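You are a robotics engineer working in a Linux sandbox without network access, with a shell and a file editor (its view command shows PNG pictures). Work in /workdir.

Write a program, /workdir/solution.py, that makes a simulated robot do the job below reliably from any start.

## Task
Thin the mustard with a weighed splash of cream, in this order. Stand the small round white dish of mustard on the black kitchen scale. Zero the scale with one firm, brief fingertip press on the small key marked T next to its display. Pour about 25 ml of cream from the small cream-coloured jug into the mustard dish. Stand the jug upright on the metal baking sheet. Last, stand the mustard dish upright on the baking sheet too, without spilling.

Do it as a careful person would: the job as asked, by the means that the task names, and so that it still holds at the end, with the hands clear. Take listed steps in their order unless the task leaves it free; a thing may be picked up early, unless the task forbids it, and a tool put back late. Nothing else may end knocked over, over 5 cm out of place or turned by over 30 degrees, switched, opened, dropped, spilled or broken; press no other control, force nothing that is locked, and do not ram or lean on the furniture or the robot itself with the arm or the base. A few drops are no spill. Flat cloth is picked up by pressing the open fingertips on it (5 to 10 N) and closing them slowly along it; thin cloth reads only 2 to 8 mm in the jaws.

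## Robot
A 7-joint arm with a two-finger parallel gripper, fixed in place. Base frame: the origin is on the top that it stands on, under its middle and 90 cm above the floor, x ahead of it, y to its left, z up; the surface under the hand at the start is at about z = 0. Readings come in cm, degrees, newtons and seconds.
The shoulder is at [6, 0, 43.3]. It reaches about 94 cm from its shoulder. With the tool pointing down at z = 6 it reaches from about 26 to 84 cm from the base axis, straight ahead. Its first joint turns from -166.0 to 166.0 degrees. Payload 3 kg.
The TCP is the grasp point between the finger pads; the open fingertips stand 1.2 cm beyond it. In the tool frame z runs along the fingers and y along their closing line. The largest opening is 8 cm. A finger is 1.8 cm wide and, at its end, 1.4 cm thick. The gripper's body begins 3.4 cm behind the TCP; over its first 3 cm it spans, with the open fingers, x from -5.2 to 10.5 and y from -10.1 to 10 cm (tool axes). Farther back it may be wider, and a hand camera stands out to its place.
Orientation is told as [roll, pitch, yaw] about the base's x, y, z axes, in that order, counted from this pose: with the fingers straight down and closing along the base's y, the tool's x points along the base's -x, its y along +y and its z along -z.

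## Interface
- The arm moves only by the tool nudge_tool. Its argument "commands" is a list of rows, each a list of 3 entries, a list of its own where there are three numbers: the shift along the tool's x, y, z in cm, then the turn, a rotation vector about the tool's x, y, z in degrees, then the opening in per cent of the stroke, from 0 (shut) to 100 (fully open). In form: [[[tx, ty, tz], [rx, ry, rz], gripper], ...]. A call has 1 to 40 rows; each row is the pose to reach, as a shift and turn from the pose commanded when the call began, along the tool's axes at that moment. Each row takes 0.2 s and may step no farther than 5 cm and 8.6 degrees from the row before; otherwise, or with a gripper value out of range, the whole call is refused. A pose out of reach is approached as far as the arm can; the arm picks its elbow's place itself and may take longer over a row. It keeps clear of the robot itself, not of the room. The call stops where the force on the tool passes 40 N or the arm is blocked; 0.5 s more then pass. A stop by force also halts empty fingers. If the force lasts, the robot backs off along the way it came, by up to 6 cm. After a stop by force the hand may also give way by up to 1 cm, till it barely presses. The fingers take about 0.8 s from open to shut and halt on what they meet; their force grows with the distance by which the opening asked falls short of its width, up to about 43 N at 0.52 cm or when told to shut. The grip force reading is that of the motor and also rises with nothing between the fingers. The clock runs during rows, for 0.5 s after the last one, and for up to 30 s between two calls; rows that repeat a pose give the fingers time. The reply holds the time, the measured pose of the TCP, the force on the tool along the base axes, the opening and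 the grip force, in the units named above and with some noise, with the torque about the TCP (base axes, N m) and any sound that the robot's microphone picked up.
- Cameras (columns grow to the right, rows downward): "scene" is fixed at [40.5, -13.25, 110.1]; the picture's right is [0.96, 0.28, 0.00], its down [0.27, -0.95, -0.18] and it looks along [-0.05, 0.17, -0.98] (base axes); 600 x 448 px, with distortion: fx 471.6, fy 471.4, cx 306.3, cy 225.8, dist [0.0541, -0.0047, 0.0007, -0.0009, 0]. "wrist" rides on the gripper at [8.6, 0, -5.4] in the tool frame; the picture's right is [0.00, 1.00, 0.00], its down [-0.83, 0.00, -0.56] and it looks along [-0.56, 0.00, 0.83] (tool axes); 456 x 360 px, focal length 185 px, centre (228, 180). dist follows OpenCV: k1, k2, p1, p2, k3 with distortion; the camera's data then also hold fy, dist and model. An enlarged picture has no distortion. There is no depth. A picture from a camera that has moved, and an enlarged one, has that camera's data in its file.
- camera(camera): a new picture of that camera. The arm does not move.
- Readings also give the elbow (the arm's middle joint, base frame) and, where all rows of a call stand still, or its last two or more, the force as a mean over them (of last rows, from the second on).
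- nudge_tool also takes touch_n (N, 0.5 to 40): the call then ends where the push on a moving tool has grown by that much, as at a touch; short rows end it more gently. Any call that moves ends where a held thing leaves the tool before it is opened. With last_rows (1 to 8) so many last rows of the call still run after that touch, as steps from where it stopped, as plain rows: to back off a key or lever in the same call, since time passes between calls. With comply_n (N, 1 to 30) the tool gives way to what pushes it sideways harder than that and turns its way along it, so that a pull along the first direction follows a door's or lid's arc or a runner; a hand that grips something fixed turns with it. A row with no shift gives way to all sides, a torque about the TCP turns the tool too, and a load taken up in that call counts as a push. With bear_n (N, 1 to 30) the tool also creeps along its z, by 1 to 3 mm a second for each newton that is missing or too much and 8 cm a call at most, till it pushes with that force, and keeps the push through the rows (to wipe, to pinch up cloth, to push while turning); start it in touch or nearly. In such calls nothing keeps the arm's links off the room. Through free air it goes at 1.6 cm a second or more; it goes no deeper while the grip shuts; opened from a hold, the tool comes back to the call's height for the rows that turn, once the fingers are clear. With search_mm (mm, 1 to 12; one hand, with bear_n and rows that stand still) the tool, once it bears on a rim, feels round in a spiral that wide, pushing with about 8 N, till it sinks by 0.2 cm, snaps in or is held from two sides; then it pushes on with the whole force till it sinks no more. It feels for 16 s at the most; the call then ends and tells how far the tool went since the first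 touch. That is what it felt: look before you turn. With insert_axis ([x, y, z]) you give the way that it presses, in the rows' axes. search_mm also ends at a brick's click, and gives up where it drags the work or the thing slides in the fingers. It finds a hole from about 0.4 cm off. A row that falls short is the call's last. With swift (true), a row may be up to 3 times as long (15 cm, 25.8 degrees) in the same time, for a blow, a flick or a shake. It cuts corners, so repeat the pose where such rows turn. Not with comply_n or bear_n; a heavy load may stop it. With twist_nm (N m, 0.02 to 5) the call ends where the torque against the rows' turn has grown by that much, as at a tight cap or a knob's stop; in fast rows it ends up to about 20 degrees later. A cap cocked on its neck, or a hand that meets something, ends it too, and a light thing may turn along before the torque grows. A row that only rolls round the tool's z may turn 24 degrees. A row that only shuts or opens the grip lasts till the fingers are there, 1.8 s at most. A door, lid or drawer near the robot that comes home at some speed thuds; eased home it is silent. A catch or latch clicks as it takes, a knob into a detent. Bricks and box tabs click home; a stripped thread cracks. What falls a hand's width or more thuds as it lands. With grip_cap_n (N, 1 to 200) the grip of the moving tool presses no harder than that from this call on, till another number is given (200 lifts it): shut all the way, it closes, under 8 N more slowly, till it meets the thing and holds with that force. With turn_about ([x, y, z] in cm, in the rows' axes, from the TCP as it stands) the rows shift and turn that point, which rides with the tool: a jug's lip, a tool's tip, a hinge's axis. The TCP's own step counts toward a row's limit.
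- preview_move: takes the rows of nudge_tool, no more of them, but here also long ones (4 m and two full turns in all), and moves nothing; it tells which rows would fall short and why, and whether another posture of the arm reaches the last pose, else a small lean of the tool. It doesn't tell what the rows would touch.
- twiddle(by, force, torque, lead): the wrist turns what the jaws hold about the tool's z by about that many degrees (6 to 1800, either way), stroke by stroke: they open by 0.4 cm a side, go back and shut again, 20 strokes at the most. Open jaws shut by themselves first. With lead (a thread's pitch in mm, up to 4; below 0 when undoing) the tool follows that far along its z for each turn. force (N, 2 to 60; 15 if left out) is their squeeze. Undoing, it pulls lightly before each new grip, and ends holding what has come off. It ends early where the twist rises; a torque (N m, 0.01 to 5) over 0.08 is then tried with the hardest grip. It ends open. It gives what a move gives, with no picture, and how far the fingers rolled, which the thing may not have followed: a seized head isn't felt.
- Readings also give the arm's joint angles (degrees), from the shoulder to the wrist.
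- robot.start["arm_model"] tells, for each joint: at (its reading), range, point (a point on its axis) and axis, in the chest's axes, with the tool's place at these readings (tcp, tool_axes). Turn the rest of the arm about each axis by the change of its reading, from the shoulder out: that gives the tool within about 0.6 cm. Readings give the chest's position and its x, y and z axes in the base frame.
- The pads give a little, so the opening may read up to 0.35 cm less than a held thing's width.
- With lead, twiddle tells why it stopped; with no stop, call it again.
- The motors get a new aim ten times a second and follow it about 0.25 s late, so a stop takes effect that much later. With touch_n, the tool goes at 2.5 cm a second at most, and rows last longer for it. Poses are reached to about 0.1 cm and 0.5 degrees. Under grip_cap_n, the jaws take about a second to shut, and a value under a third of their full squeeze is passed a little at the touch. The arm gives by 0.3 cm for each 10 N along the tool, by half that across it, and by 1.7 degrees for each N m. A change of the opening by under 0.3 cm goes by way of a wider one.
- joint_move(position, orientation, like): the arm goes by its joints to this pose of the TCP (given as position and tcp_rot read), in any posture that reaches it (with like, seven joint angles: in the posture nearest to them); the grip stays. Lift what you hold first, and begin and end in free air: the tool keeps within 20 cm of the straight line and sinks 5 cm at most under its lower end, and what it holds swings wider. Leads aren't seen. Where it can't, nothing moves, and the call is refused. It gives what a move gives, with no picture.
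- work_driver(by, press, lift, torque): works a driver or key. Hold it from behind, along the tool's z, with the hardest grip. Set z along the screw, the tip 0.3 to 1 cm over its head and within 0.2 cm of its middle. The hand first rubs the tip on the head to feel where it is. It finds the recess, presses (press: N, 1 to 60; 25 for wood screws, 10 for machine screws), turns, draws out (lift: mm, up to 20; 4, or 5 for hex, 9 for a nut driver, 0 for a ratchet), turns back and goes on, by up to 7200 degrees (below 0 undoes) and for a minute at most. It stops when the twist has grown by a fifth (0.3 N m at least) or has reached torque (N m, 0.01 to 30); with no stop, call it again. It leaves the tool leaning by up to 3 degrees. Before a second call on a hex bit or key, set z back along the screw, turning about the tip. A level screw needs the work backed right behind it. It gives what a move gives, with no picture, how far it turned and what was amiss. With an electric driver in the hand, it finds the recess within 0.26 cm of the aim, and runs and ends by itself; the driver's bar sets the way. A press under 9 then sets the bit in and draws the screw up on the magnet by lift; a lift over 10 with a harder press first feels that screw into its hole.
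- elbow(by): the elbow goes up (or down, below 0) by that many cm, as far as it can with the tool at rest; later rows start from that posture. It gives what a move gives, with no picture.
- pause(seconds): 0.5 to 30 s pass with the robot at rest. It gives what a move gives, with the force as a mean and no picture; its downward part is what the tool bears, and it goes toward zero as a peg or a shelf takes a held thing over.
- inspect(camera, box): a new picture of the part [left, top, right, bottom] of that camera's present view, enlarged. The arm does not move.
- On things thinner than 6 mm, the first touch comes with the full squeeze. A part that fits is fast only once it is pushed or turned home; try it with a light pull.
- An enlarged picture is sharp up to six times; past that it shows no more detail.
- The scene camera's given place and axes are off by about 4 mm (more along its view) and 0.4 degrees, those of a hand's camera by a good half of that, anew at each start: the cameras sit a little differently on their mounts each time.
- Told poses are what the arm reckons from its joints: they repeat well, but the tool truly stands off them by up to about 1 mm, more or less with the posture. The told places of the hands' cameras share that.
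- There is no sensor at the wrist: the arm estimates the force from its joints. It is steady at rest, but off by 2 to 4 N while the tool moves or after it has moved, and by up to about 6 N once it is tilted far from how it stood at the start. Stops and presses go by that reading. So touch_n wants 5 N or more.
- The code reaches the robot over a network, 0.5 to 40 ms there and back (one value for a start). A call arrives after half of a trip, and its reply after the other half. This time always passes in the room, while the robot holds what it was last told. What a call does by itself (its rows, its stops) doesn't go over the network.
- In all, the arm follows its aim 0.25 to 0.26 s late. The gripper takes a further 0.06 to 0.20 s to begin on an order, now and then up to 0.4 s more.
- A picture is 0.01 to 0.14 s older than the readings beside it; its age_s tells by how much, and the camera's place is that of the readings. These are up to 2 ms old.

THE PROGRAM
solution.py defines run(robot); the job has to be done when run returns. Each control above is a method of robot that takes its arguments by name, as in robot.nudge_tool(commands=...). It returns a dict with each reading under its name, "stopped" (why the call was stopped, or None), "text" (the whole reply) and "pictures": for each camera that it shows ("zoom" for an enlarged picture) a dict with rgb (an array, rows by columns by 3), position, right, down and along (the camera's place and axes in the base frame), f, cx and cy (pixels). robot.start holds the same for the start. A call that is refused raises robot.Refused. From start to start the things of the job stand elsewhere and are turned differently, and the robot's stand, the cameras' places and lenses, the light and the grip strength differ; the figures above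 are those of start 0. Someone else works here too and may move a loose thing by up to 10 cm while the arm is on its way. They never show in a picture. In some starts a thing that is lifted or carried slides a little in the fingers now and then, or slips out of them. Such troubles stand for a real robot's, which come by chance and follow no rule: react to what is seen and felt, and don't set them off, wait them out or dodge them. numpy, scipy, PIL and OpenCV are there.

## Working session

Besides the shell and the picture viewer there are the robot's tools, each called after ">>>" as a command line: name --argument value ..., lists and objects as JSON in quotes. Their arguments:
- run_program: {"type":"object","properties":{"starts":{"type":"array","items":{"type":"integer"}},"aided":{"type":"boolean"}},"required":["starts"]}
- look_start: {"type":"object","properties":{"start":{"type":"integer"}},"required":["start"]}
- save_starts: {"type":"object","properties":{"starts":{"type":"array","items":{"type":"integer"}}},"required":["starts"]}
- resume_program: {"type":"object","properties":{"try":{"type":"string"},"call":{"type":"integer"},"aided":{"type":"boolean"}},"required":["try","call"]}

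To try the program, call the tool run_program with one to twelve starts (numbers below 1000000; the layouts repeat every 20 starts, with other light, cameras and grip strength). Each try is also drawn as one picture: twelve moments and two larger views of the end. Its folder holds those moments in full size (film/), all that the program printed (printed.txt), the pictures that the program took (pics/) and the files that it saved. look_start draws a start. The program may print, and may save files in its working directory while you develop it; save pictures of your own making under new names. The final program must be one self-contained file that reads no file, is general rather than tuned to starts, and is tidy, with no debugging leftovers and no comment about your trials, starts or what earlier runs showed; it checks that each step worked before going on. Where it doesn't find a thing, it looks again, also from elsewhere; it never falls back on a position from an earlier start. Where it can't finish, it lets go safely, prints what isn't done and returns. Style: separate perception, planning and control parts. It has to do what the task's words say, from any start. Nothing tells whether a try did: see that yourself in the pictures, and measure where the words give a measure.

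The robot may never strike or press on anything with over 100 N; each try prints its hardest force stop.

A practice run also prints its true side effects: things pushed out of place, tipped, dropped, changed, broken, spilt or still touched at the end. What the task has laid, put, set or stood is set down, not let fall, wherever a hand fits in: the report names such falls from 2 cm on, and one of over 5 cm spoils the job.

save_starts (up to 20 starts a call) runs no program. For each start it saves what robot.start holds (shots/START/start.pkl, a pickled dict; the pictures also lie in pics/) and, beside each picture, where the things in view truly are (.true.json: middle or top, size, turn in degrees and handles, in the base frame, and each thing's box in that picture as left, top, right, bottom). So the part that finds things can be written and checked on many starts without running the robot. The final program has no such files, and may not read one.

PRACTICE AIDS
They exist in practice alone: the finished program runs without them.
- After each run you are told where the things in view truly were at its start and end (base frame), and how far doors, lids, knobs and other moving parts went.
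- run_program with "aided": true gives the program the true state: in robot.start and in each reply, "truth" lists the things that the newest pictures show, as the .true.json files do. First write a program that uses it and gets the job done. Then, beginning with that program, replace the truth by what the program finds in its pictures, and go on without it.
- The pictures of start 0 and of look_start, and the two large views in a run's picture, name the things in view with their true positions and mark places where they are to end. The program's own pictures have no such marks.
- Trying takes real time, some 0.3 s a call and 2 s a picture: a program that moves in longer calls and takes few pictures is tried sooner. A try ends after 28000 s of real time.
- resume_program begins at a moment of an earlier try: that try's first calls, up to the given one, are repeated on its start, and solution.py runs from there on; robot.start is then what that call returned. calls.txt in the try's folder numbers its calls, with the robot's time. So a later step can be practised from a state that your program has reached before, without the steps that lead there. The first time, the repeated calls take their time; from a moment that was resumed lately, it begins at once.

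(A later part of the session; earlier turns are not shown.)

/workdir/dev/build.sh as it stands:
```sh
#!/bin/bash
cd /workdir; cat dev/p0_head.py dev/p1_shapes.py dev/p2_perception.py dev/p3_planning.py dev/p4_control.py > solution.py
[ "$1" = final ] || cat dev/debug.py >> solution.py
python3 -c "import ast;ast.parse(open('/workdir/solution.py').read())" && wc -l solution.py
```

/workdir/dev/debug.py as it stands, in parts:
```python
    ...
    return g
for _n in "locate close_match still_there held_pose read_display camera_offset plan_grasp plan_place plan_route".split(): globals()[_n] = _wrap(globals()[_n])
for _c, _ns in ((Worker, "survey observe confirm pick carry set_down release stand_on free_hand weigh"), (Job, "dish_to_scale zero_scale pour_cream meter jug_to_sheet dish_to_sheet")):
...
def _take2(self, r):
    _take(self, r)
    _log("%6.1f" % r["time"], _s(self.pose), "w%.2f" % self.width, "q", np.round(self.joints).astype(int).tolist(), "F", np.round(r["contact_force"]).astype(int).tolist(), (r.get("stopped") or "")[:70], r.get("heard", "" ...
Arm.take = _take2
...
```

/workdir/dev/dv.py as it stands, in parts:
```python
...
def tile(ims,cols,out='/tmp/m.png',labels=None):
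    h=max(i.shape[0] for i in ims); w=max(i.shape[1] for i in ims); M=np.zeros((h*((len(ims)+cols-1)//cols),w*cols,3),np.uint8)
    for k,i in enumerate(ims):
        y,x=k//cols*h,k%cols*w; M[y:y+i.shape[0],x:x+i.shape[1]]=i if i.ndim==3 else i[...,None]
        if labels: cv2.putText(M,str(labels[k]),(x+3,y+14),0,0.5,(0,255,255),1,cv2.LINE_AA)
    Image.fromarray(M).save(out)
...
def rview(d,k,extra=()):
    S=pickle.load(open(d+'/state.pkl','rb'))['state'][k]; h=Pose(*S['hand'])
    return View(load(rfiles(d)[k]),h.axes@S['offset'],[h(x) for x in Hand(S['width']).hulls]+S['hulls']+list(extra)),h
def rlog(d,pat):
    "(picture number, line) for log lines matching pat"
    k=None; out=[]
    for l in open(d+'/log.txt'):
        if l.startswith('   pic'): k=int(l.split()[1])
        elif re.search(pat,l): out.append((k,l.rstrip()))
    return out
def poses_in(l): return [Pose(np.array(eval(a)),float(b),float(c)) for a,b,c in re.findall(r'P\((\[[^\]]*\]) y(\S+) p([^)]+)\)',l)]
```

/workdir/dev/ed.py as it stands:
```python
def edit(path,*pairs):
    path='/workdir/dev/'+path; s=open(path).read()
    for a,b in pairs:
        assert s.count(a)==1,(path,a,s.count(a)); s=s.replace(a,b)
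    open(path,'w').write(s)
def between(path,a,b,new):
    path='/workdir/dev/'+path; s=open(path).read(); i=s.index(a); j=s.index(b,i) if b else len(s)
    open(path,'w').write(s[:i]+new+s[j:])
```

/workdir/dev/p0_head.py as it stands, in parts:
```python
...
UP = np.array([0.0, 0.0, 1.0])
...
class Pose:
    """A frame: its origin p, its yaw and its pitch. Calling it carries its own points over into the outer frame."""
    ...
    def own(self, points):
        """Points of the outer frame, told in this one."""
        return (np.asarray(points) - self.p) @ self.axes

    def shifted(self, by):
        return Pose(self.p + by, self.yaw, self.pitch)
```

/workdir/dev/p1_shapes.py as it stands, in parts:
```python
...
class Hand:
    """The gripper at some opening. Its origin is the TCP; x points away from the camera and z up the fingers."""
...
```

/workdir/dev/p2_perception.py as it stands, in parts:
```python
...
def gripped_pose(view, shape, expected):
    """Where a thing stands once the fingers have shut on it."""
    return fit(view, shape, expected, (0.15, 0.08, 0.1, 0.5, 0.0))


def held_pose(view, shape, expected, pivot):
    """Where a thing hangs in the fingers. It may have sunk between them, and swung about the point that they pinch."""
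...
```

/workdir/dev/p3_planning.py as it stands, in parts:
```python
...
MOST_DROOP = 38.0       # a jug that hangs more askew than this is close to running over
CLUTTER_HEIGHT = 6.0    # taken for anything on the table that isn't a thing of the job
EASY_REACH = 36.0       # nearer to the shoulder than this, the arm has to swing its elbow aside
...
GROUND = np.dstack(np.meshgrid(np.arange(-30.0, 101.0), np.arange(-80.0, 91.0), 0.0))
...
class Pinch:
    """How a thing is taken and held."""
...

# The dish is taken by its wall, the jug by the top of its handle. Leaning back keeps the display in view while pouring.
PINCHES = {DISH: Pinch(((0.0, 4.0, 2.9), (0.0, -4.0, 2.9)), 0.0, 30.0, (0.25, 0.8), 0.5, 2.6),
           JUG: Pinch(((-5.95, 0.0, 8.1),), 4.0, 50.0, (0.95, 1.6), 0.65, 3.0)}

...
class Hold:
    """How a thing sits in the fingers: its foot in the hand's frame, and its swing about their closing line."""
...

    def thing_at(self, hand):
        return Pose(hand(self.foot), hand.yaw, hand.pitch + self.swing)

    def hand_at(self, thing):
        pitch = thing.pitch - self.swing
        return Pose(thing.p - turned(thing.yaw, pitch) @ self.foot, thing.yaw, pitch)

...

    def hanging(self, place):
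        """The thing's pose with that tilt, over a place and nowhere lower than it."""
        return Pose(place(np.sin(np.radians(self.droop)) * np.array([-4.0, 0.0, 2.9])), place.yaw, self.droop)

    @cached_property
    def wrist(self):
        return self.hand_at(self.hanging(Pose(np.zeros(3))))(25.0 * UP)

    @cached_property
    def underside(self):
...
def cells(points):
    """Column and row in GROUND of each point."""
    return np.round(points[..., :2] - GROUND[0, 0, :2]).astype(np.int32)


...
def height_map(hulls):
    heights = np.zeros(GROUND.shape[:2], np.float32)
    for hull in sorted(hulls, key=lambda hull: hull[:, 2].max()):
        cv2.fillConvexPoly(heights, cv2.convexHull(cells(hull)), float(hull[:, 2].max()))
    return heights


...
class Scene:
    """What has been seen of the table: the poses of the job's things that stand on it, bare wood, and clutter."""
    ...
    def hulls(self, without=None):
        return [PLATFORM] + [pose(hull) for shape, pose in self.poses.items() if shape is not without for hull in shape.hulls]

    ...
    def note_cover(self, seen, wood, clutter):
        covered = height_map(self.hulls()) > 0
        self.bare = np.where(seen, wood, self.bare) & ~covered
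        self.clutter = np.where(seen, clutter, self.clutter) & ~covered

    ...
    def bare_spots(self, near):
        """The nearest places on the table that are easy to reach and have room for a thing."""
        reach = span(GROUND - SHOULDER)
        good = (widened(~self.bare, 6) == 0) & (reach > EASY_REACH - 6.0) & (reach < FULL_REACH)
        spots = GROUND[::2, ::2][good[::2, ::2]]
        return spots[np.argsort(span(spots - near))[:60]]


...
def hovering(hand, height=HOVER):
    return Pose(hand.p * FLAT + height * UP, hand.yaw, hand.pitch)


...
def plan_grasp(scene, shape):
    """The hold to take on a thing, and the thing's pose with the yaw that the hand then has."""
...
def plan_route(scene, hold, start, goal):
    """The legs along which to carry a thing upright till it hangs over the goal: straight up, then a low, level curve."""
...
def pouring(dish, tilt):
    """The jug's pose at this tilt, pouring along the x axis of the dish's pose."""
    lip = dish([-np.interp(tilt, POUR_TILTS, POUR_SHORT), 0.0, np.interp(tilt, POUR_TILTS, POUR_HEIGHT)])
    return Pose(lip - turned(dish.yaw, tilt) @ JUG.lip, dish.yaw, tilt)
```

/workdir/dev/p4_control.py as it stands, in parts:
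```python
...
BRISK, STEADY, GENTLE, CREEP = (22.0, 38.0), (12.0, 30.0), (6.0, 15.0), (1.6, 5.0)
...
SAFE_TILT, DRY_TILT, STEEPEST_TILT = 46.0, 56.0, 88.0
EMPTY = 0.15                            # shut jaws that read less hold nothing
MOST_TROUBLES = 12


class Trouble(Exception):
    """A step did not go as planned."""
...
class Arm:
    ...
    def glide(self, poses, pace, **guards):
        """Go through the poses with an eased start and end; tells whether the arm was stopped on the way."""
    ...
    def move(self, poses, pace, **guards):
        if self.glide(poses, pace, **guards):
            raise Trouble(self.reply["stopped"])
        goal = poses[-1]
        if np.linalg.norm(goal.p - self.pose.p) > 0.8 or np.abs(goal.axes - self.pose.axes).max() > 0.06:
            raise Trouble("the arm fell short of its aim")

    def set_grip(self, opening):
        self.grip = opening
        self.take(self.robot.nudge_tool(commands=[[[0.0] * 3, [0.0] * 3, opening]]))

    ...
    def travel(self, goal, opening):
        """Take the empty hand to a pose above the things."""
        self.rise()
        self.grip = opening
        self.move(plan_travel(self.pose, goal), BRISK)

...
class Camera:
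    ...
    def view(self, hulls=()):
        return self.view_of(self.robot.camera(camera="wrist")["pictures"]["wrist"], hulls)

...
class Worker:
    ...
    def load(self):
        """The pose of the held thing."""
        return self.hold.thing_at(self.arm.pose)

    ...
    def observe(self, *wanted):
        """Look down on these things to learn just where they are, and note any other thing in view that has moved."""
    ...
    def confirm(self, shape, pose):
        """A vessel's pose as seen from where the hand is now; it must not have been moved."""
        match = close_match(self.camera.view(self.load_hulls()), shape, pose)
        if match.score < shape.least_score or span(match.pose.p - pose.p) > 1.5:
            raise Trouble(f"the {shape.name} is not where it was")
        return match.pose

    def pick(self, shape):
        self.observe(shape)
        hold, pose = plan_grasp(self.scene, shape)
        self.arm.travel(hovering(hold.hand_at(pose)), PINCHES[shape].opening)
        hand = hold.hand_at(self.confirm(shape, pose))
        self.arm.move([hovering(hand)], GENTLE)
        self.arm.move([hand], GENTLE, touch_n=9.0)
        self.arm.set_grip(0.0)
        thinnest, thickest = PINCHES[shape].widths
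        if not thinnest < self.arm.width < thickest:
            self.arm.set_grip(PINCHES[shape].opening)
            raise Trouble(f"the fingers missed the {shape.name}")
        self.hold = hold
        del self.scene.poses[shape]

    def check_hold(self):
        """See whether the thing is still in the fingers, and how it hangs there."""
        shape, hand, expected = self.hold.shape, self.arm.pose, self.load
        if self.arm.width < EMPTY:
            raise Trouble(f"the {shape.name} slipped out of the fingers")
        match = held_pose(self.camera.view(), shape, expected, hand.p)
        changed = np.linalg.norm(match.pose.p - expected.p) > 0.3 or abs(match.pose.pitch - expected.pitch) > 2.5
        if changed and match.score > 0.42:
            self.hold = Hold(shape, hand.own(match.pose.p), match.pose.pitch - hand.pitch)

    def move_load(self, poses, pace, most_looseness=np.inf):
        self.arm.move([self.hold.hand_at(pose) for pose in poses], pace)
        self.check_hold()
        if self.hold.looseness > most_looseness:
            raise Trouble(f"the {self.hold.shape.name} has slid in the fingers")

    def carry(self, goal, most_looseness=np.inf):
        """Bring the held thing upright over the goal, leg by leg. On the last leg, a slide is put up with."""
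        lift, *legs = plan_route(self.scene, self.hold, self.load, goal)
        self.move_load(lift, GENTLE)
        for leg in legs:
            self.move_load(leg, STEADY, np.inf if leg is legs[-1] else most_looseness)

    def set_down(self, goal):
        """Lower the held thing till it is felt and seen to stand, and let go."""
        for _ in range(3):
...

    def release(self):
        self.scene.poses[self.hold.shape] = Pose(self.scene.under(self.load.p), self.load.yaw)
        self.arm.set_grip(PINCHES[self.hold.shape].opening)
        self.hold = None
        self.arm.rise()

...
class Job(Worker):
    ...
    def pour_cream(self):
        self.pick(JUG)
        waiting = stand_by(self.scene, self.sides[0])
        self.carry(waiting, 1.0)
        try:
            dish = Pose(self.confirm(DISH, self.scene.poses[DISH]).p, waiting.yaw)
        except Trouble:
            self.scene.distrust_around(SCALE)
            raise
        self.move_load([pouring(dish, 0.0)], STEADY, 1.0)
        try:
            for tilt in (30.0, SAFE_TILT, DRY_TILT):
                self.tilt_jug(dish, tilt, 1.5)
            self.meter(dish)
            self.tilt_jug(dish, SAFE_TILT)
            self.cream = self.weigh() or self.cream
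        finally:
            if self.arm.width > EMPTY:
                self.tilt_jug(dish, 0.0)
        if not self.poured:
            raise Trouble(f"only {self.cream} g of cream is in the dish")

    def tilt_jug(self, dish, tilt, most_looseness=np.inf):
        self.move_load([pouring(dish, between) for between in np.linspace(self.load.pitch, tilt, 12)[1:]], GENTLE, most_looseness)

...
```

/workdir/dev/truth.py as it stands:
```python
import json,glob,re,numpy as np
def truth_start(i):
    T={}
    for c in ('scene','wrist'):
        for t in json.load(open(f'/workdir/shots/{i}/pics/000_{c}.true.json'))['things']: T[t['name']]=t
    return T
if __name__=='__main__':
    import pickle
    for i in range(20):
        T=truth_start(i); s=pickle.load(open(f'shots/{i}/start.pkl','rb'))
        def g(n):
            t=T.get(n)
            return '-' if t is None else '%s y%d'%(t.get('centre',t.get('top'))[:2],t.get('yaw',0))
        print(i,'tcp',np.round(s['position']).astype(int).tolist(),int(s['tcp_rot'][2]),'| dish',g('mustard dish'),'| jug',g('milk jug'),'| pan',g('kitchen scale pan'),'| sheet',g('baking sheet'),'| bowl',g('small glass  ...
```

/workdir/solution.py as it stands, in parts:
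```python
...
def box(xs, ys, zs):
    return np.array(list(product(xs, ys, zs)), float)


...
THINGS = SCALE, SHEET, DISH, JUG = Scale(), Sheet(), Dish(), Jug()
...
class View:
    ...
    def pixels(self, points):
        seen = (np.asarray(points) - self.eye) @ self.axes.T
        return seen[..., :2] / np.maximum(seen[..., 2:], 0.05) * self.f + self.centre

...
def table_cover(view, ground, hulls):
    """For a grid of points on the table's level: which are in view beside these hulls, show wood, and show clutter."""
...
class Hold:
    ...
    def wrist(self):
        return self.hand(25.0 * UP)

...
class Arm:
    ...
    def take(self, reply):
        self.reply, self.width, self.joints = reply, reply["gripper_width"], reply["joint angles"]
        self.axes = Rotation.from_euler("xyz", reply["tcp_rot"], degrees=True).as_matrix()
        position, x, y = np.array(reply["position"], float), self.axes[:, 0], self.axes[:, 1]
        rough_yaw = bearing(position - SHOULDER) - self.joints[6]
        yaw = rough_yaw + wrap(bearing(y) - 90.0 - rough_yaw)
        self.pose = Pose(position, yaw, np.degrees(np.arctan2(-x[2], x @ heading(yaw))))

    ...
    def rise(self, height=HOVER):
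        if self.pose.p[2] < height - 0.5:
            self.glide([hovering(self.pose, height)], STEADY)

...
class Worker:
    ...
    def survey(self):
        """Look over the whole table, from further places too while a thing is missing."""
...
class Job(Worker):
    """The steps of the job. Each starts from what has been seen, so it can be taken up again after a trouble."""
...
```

View /tmp/m.png

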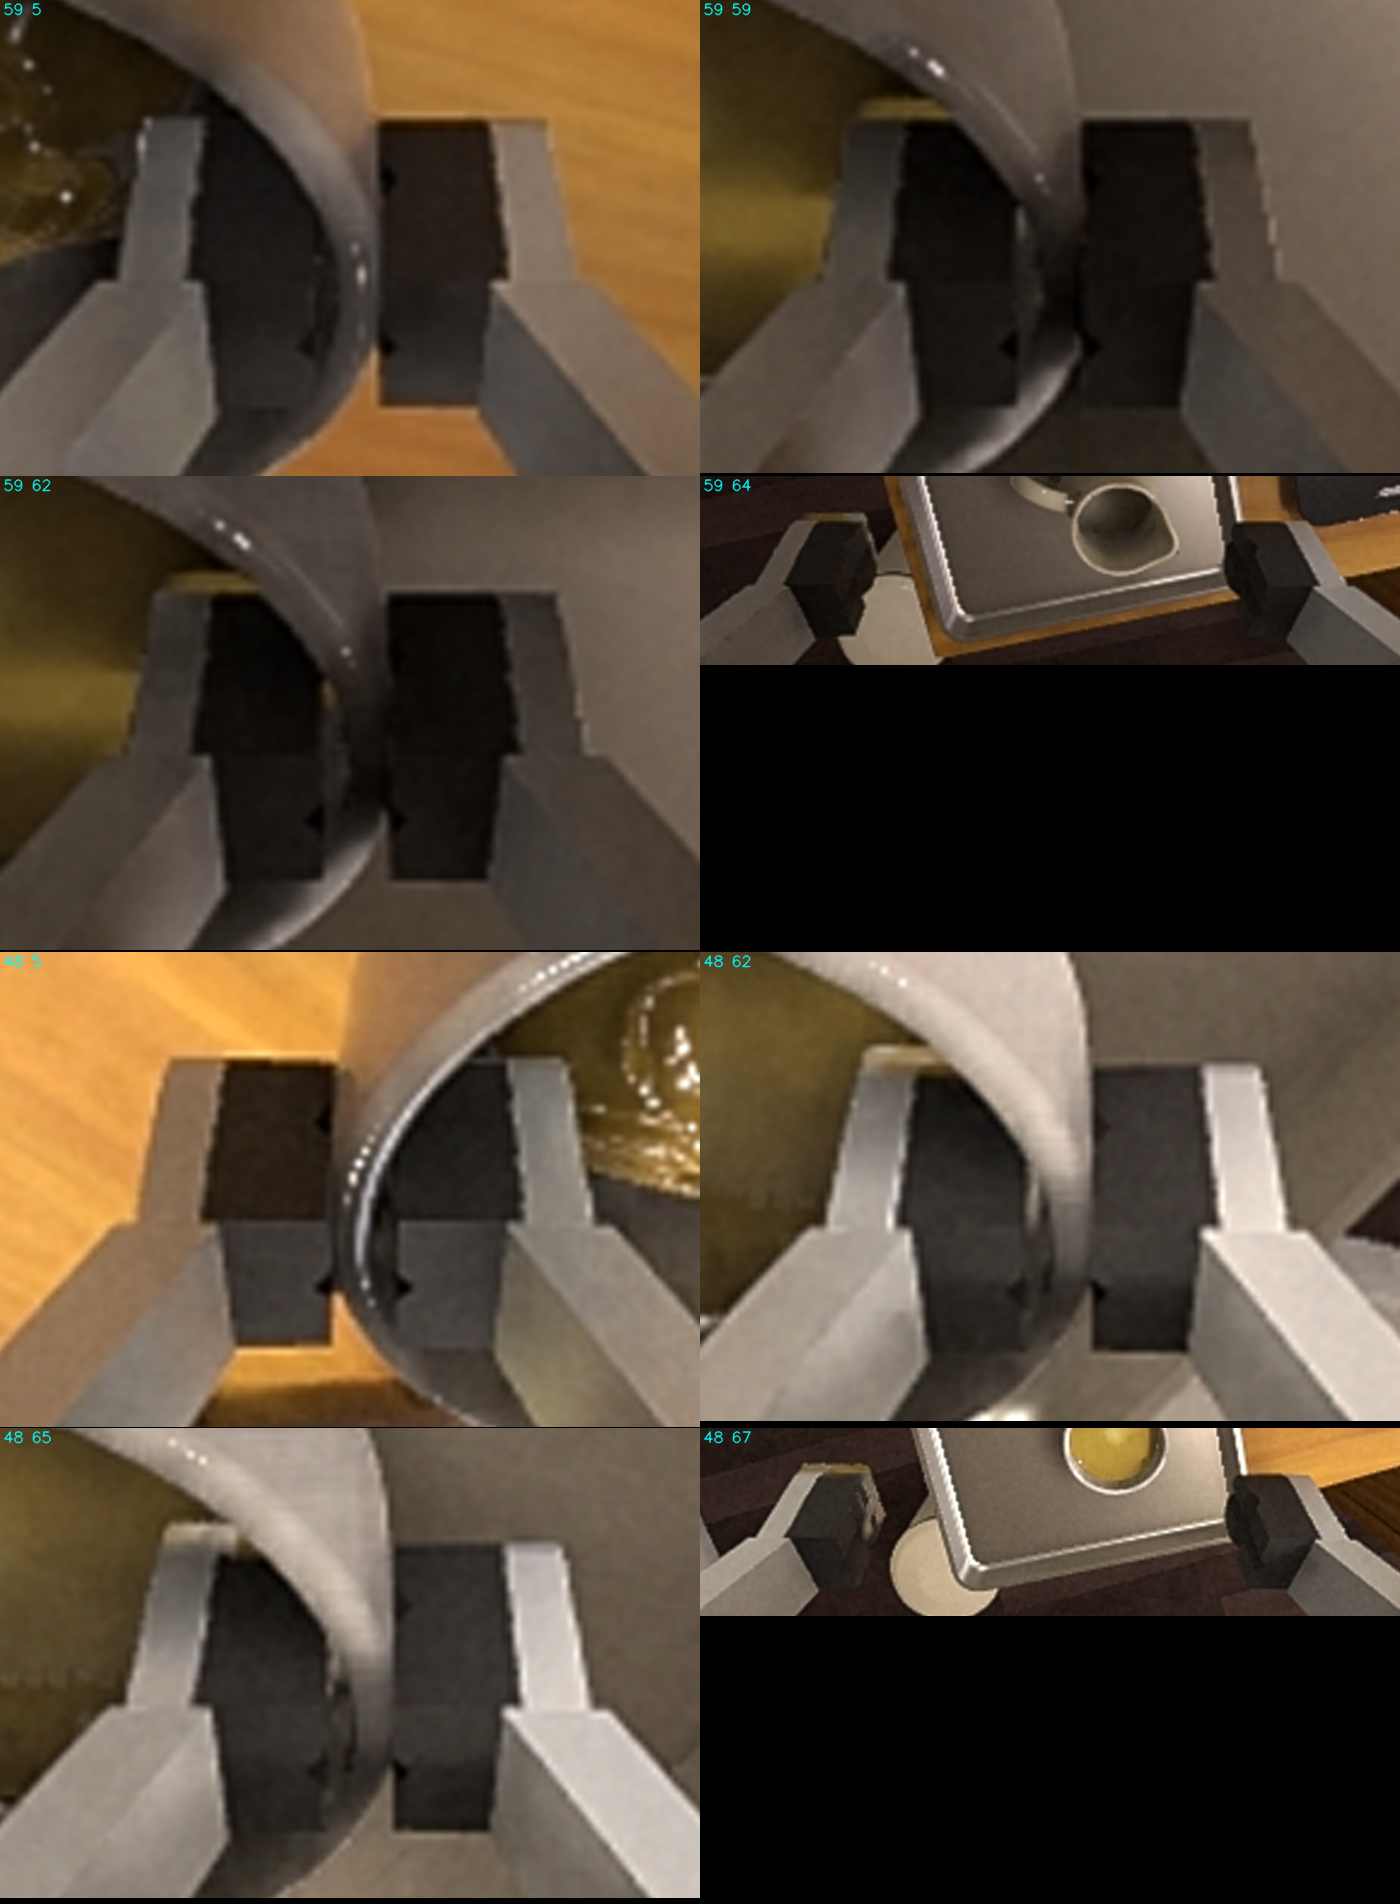

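```bash
cd /workdir; cat > /tmp/e2.py <<'E'
exec(open('/workdir/dev/ed.py').read())
between('p4_control.py','    def pick(self, shape):','    def release(self):','''    def pick(self, shape):
        self.observe(shape)
        hold, pose = plan_grasp(self.scene, shape)
        self.arm.travel(hovering(hold.hand_at(pose)), PINCHES[shape].opening)
        hand = hold.hand_at(self.confirm(shape, pose))
        self.arm.move([hovering(hand)], GENTLE)
        self.arm.move([hand], GENTLE, touch_n=9.0)
        self.arm.set_grip(0.0)
        match = gripped_pose(self.camera.view(), shape, hold.thing_at(hand))
        thinnest, thickest = PINCHES[shape].widths
        if not thinnest < self.arm.width < thickest or match.score < LEAST_HELD_SCORE:
            self.arm.set_grip(PINCHES[shape].opening)
            raise Trouble(f"the fingers missed the {shape.name}")
        self.hold = Hold.between(shape, self.arm.pose, match.pose)
        del self.scene.poses[shape]

    def check_hold(self):
        """See whether the thing is still in the fingers, and how it hangs there."""
        shape, hand, expected = self.hold.shape, self.arm.pose, self.load
        if self.arm.width < EMPTY:
            raise Trouble(f"the {shape.name} slipped out of the fingers")
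        match = held_pose(self.camera.view(), shape, expected, hand(Hand.pivot))
        if match.score < LEAST_HELD_SCORE:
            raise Trouble(f"the {shape.name} hangs askew in the fingers")
        if np.linalg.norm(match.pose.p - expected.p) > 0.3 or abs(match.pose.pitch - expected.pitch) > 2.5:
            self.hold = Hold.between(shape, hand, match.pose)

    def move_load(self, poses, pace, most_looseness=np.inf):
        self.arm.move([self.hold.hand_at(pose) for pose in poses], pace)
        self.check_hold()
        if self.hold.looseness > most_looseness:
            raise Trouble(f"the {self.hold.shape.name} has slid in the fingers")

    def carry(self, goal, most_looseness=np.inf):
        """Bring the held thing over the goal, leg by leg. On the last leg, a slide is put up with."""
        legs = plan_route(self.scene, self.hold, self.hold.place_under(self.load), goal)
        for leg in legs:
            pace, limit = GENTLE if leg is legs[0] else STEADY, np.inf if leg in (legs[0], legs[-1]) else most_looseness
            self.move_load([self.hold.hanging(place) for place in leg], pace, limit)

    def lower(self, goal):
        """Creep down with the held thing upright, to a little under the goal; tells whether it met something."""
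        depth = max(0.8, goal.p[2] - self.load.p[2] + 1.0)
        return self.arm.glide([self.hold.hand_at(goal.shifted(-depth * UP))], CREEP, touch_n=6.0)

    def set_down(self, goal):
        """Level the held thing just over the goal, lower it till it is felt and seen to stand, and let go."""
        self.move_load([goal.shifted(1.2 * UP)], GENTLE)
        for _ in range(4):
            touched = self.lower(goal)
            self.check_hold()
            if touched and abs(self.load.pitch) < 6.0:
                if self.load.p[2] > goal.p[2] + 0.8:
                    raise Trouble(f"something lies under the {self.hold.shape.name}")
                return self.release()
        raise Trouble(f"the {self.hold.shape.name} would not stand")

''')
edit('p3_planning.py',
('''    def thing_at(self, hand):
''','''    @classmethod
    def between(cls, shape, hand, thing):
        return cls(shape, hand.own(thing.p), thing.pitch - hand.pitch)

    def thing_at(self, hand):
'''),
('''    def hanging(self, place):
        """The thing's pose with that tilt, over a place and nowhere lower than it."""
        return Pose(place(np.sin(np.radians(self.droop)) * np.array([-4.0, 0.0, 2.9])), place.yaw, self.droop)
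''','''    def hanging(self, place):
        """The thing's pose with that tilt, over a place and nowhere lower than it."""
        return Pose(place(np.sin(np.radians(self.droop)) * SAG), place.yaw, self.droop)

    @staticmethod
    def place_under(thing):
        """The place over which a thing hangs."""
        return Pose(Pose(thing.p, thing.yaw)(-np.sin(np.radians(thing.pitch)) * SAG), thing.yaw)
'''),
('''CLUTTER_HEIGHT = 6.0 ''','''SAG = np.array([-4.0, 0.0, 2.9])  # how the foot of a thing shifts as it tips forward, by the sine of its tilt
CLUTTER_HEIGHT = 6.0 '''))
edit('p4_control.py',
('''MOST_TROUBLES = 12
''','''LEAST_HELD_SCORE = 0.34                 # an outline that matches worse doesn't tell how a thing hangs
MOST_TROUBLES = 12
'''),
('''        self.move_load([pouring(dish, 0.0)], STEADY, 1.0)
        try:
            for tilt in (30.0, SAFE_TILT, DRY_TILT):
                self.tilt_jug(dish, tilt, 1.5)
''','''        self.move_load([pouring(dish, self.hold.droop)], STEADY, 1.0)
        try:
            for tilt in (max(30.0, self.hold.droop), SAFE_TILT, DRY_TILT):
                self.tilt_jug(dish, tilt, 1.4)
'''),
('self.tilt_jug(dish, 0.0)','self.tilt_jug(dish, self.hold.droop)'),
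)
edit('debug.py',('"w%.2f" % self.width,','"w%.2f g%.0f" % (self.width, r["grip_force"]),'),('still_there held_pose','still_there gripped_pose held_pose'))
E
python3 /tmp/e2.py; dev/build.sh; grep -n "" runs/011_start59/calls.txt | sed -n '1,3p;150,200p' | cut -c1-150; dev/lg 011_start59 '>> dish_to_sheet' 8; dev/lg 011_start59 '>> jug_to_sheet' 30
```

```text
1304 solution.py
1:1 2.7 s nudge_tool
2:2 2.7 s camera
3:3 12.0 s nudge_tool
150:150 229.2 s nudge_tool
151:151 229.2 s camera
>> dish_to_sheet
>> pick mustard dish
>> observe mustard dish
 194.1 P([56.4, 16.4, 29.3] y18 p25) w7.94 q [6, 21, 13, 109, -4, 76, 4] F [0, 0, 0]  
      plan_grasp Scene mustard dish -> [H([0.0, -4.0, -2.9] sw0.0 L0.00) P([56.9, 16.6, 1.8] y20 p0)]
 198.8 P([55.5, 20.4, 13.6] y20 p-0) w2.39 q [12, 30, 9, 128, -12, 22, 11] F [0, 1, 1]  
>> confirm mustard dish P([56.9, 16.6, 1.8] y20 p0)
      close_match view mustard dish P([56.9, 16.6, 1.8] y20 p0) -> M(P([56.9, 17.0, 1.8] y20 p0) s0.73 sh1.00)
>> jug_to_sheet
>> stand_on baking sheet
      plan_place Scene H([4.76, 0.0, -8.85] sw8.0 L0.00) P([50.3, 6.0, 4.4] y58 p0) array(6, 3) -> P([56.4, -6.6, 0.4] y58 p0)
>> carry P([56.4, -6.6, 0.4] y58 p0) inf
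 170.2 P([47.1, 1.0, 12.5] y58 p-8) w1.25 q [0, 21, 7, 150, 46, 5, -97] F [0, 0, -3]  
 173.3 P([53.2, -11.6, 12.5] y58 p-8) w1.25 q [-5, 27, -6, 137, 38, 17, -104] F [-1, 0, -2]  
      still_there view baking sheet P([48.4, -9.6, 0.0] y0 p0) -> True
>> set_down P([56.4, -6.6, 0.4] y58 p0)
 176.5 P([53.2, -11.6, 9.8] y58 p-8) w1.25 q [-8, 31, -3, 135, 40, 14, -107] F [0, 0, -1]  
 179.1 P([53.1, -11.6, 8.6] y58 p-8) w1.25 q [-9, 33, -1, 134, 41, 12, -108] F [0, 1, -4] stopped in row 7: the force on the tool changed by as much as was aske 
>> release
 180.8 P([53.2, -11.6, 8.6] y58 p-8) w3.95 q [-9, 33, -1, 134, 41, 12, -108] F [0, 0, 1]  
 182.4 P([53.2, -11.5, 13.5] y58 p-8) w3.95 q [-5, 25, -6, 138, 36, 17, -102] F [-1, -1, 0]  
>> observe baking sheet jug
 186.5 P([47.8, -9.5, 29.4] y-13 p25) w7.94 q [24, 6, -37, 131, 4, 69, -3] F [0, 0, -1]  
 188.3 P([47.8, -9.4, 29.4] y-13 p26) w7.94 q [-11, 6, -2, 131, 0, 69, 0] F [0, 0, 0]  
>> dish_to_sheet
>> pick mustard dish
>> observe mustard dish
 194.1 P([56.4, 16.4, 29.3] y18 p25) w7.94 q [6, 21, 13, 109, -4, 76, 4] F [0, 0, 0]  
      plan_grasp Scene mustard dish -> [H([0.0, -4.0, -2.9] sw0.0 L0.00) P([56.9, 16.6, 1.8] y20 p0)]
 198.8 P([55.5, 20.4, 13.6] y20 p-0) w2.39 q [12, 30, 9, 128, -12, 22, 11] F [0, 1, 1]  
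>> confirm mustard dish P([56.9, 16.6, 1.8] y20 p0)
      close_match view mustard dish P([56.9, 16.6, 1.8] y20 p0) -> M(P([56.9, 17.0, 1.8] y20 p0) s0.73 sh1.00)
 199.9 P([55.6, 20.7, 13.5] y20 p-0) w2.39 q [12, 30, 9, 128, -12, 23, 12] F [-1, -1, 0]  
 204.4 P([55.6, 20.8, 4.7] y20 p-0) w2.39 q [15, 44, 5, 122, -15, 15, 13] F [-1, 0, 1]  
 205.5 P([55.6, 20.8, 4.7] y20 p-0) w0.53 q [15, 44, 5, 122, -15, 15, 13] F [-1, 1, 1]  
>> stand_on baking sheet
      plan_place Scene H([0.0, -4.0, -2.9] sw0.0 L0.00) P([56.9, 17.0, 1.8] y20 p0) array(3, 3) -> P([40.5, -9.5, 0.4] y-10 p0)
>> carry P([40.5, -9.5, 0.4] y-10 p0) inf
```

```bash
cd /workdir; cat > /tmp/e3.py <<'E'
exec(open('/workdir/dev/ed.py').read())
edit('p3_planning.py',('return self.hand_at(self.hanging(Pose(np.zeros(3))))(25.0 * UP)','return self.hand(25.0 * UP)'))
E
python3 /tmp/e3.py; grep -n -E " 188\.3 " runs/011_start59/calls.txt
cat > dev/exp_dip.py <<'E'


def run(robot):
    from PIL import Image
    job = Job(robot); job.survey(); arm = job.arm
    def snap(name):
        P = job.camera.first_view.pixels(job.camera.first_hand(box((-1, 1), (-3.5, 3.5), (-1.9, 0.8))))
        r = robot.inspect(camera="wrist", box=np.r_[P.min(0), P.max(0)].astype(int).tolist())
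        Image.fromarray(np.asarray(r["pictures"]["zoom"]["rgb"], np.uint8)).save(name + ".png")
    def tilt():
        t = [t for t in robot.camera(camera="wrist")["truth"] if "mustard dish" in t["name"]]
        return (t[0]["tilt"], t[0].get("centre")) if t else -1
    job.observe(DISH)
    for z in (3.4, 3.25, 3.1, 3.0, 2.9):
        PINCHES[DISH] = Pinch(((0.0, 4.0, z),), 0.0, 30.0, (0.25, 0.8), 0.5, 2.6)
        hold, pose = plan_grasp(job.scene, DISH)
        arm.travel(hovering(hold.hand_at(pose)), 30.0)
        pose = job.confirm(DISH, pose); job.scene.poses[DISH] = pose
        hand = hold.hand_at(pose)
        arm.glide([hovering(hand)], GENTLE); arm.glide([hand], GENTLE, touch_n=9.0)
        out = [np.round(arm.pose.p[2] - 1.8, 2)]
        for cap in (200, 20, 12):
            arm.grip = 0.0
            arm.take(robot.nudge_tool(commands=[[[0.0] * 3, [0.0] * 3, 0.0]] * 8, grip_cap_n=cap))
            arm.glide([hand.shifted(1.0 * UP)], GENTLE)
            out.append((cap, round(arm.reply["grip_force"], 1), arm.width, tilt()))
            arm.glide([hand], CREEP)
            arm.set_grip(20.0)
            if out[-1][-1][0] >= 6: break
        arm.take(robot.nudge_tool(commands=[[[0.0] * 3, [0.0] * 3, 30.0]], grip_cap_n=200))
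        arm.set_grip(30.0)
        arm.rise()
        snap("tip%.2f" % z)
        print(z, out)
E
dev/build.sh; cat dev/exp_dip.py >> solution.py
```

```text
126:126 188.3 s joint_move
1304 solution.py
```

```bash
cd /workdir; sed -n 124,130p runs/011_start59/calls.txt; head -3 runs/011_start59/calls.txt; ls runs/011_start59
```

```text
124 182.4 s nudge_tool
125 186.5 s nudge_tool
126 188.3 s joint_move
127 188.4 s camera
128 194.1 s nudge_tool
129 194.2 s camera
130 198.8 s nudge_tool
1 2.7 s nudge_tool
2 2.7 s camera
3 12.0 s nudge_tool
calls.txt
film
film.png
log.txt
pics
printed.txt
solution.py
state.pkl
```

>>> resume_program --try "011_start59" --call 127 --aided true

```text
start 59: the program ran to its end; ended at 373 s after 121 calls; force stops 0; side effects: none; picture: runs/015_start59/film.png
truly, at the start (base frame, cm): mustard dish middle [50.0, 32.6, 1.6], turned 84.0 degrees; kitchen scale pan top [54.8, 17.0, 1.8], turned -90.0 degrees; kitchen scale tare button middle [44.4, 11.5, 1.9], slid to -0.0 (shut 0.0, open 0.2); milk jug middle [27.8, 29.8, 5.0], turned 34.0 degrees; baking sheet top [48.5, -9.5, 0.4], turned 0.0 degrees; kitchen scale middle [53.0, 17.0, 0.9], turned -90.0 degrees; spoon middle [24.5, 11.5, 0.9], turned 6.0 degrees; zucchini stick middle [61.9, 56.0, 1.9], turned -110.0 degrees; small glass bowl middle [31.4, 55.8, 2.3], turned -90.0 degrees; zucchini stick middle [70.9, 49.8, 1.9], turned -116.0 degrees
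truly, at the end (base frame, cm): mustard dish middle [57.1, 17.3, 3.4], turned 88.0 degrees; kitchen scale pan top [54.8, 17.0, 1.8], turned -90.0 degrees; kitchen scale tare button middle [44.4, 11.5, 1.9], slid to -0.0 (shut 0.0, open 0.2); milk jug middle [55.3, -8.2, 5.4], turned -122.0 degrees; baking sheet top [48.5, -9.5, 0.4], turned 0.0 degrees; kitchen scale middle [53.0, 17.0, 0.9], turned -90.0 degrees; spoon middle [24.5, 11.5, 0.9], turned 6.0 degrees; baking sheet middle [48.5, -9.5, 0.9], turned 0.0 degrees; zucchini stick middle [70.9, 49.8, 1.9], turned -116.0 degrees; teaspoon middle [22.5, 7.0, 0.7], turned -2.0 degrees; zucchini stick middle [61.9, 56.0, 1.9], turned -110.0 degrees; zucchini stick middle [72.5, 52.8, 1.8], turned -117.0 degrees; zucchini stick middle [73.1, 57.1, 4.2], turned -28.0 degrees; zucchini stick middle [74.3, 55.9, 1.8], turned -120.0 degrees; zucchini stick middle [63.4, 60.3, 2.1], turned -106.0 degrees; whisk middle [25.0, -10.5, 2.7], turned -87.0 degrees
truly, parts that move: kitchen scale tare button slides from 0 (shut) to 2 (open) mm: -0 at the start, -0 to -0 on the way, -0 at the end
3.4 [np.float64(3.37), (200, 40.8, 0.53, (0, [56.9, 16.9, 4.4])), (20, 20.3, 0.53, (0, [56.9, 16.9, 4.4])), (12, 13.0, 0.53, (0, [56.9, 16.9, 4.4]))]
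3.25 [np.float64(3.27), (200, 41.0, 0.53, (0, [57.0, 17.0, 4.3])), (20, 20.6, 0.53, (0, [57.0, 17.1, 4.4])), (12, 13.8, 0.53, (0, [57.0, 16.9, 4.3]))]
3.1 [np.float64(3.13), (200, 40.5, 0.53, (0, [57.0, 17.2, 4.3])), (20, 20.9, 0.53, (1, [57.0, 17.2, 4.3])), (12, 12.6, 0.53, (0, [57.1, 17.2, 4.4]))]
3.0 [np.float64(2.98), (200, 41.8, 0.53, (0, [57.0, 17.3, 4.4])), (20, 20.9, 0.53, (0, [57.1, 17.2, 4.3])), (12, 14.4, 0.57, (1, [57.0, 17.3, 4.3]))]
2.9 [np.float64(2.89), (200, 41.0, 0.53, (0, [57.0, 17.3, 4.3])), (20, 20.7, 0.57, (0, [57.0, 17.3, 4.4])), (12, 12.8, 0.57, (1, [57.0, 17.3, 4.3]))]
```

```bash
cd /workdir; python3 - <<'E'
exec(open('/workdir/dev/dv.py').read())
fs=sorted(glob.glob('runs/015_start59/tip*.png'))[::-1]
tile([np.array(Image.open(f).convert('RGB')) for f in fs],2,labels=[f[-11:-4] for f in fs])
E
```

```text
(no output)
```

View /tmp/m.png

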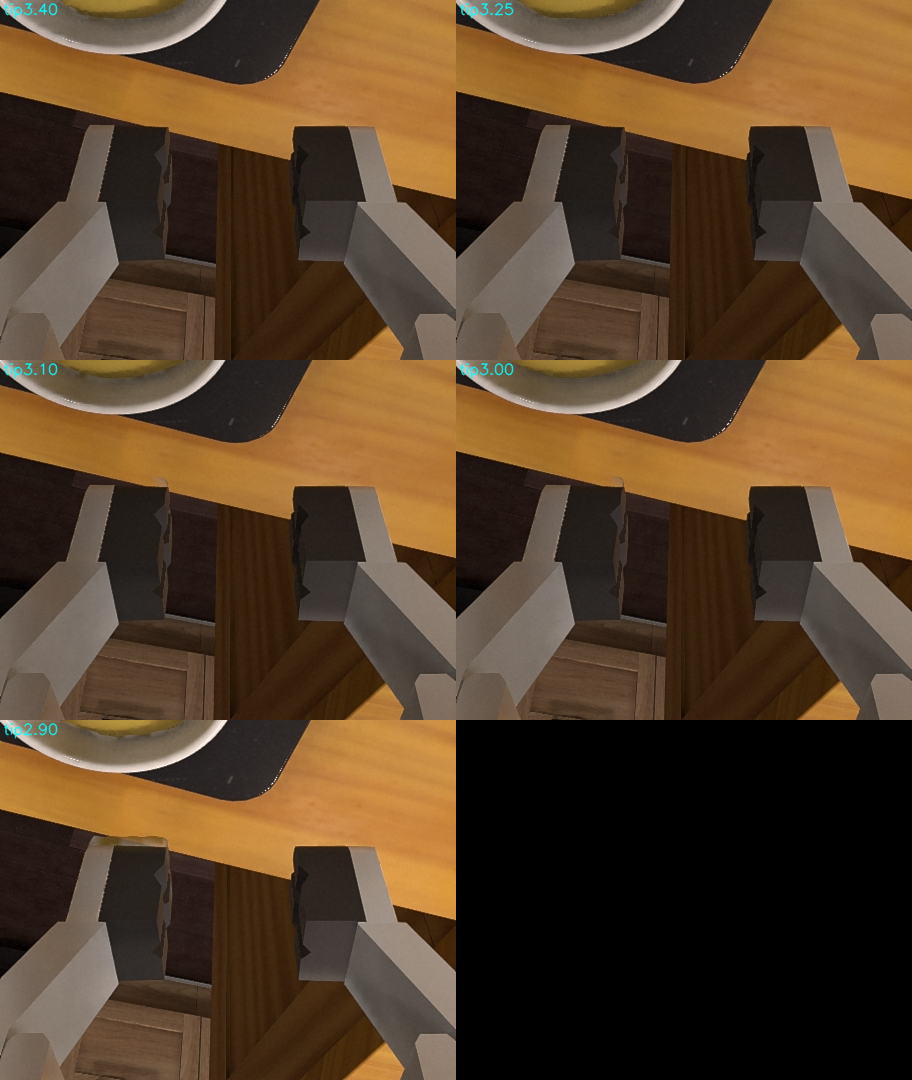

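```bash
cd /workdir; cat > /tmp/e4.py <<'E'
exec(open('/workdir/dev/ed.py').read())
edit('p3_planning.py',
('''# The dish is taken by its wall, the jug by the top of its handle. Leaning back keeps the display in view while pouring.
PINCHES = {DISH: Pinch(((0.0, 4.0, 2.9), (0.0, -4.0, 2.9)), 0.0, 30.0, (0.25, 0.8), 0.5, 2.6),
''','''# The dish is taken by its wall, just above what is in it. The jug is taken by the top of its handle,
# with a lean that keeps the display in view while pouring.
PINCHES = {DISH: Pinch(((0.0, 4.0, 3.05), (0.0, -4.0, 3.05)), 0.0, 30.0, (0.25, 0.8), 0.45, 2.6),
'''))
E
python3 /tmp/e4.py; dev/build.sh; cp solution.py dev/solution_v4.py
cat > /tmp/t15.py <<'E'
exec(open('/workdir/dev/dv.py').read())
ims=[];lab=[]
for d in ('runs/011_start50','runs/011_start48','runs/011_start51','runs/011_start41','runs/011_start45','runs/011_start55','runs/011_start58','runs/011_start59'):
    sc=Scene()
    for k,l in rlog(d,'locate view'):
        if k>2: break
        P=poses_in(l)
        if P: sc.poses[[s for s in THINGS if s.name in l][0]]=P[-1]
    for k in (1,2): sc.note_cover(*table_cover(rview(d,k)[0],GROUND,sc.hulls()))
    b,c,h=sc.bare,sc.clutter,height_map(sc.hulls())
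    im=np.zeros(b.shape+(3,),np.uint8)+40; im[b]=(200,150,60); im[h>0]=(80,120,255); im[c]=(255,0,0)
    for p in cells(sc.bare_spots(np.array([45.,5,0]))): im[p[1],p[0]]=(0,255,0)
    ims.append(cv2.resize(im[25:156,15:],None,fx=3,fy=3,interpolation=cv2.INTER_NEAREST)[::-1]); lab.append(d[-2:])
tile(ims,4,labels=lab)
E
python3 /tmp/t15.py
```

```text
1305 solution.py
```

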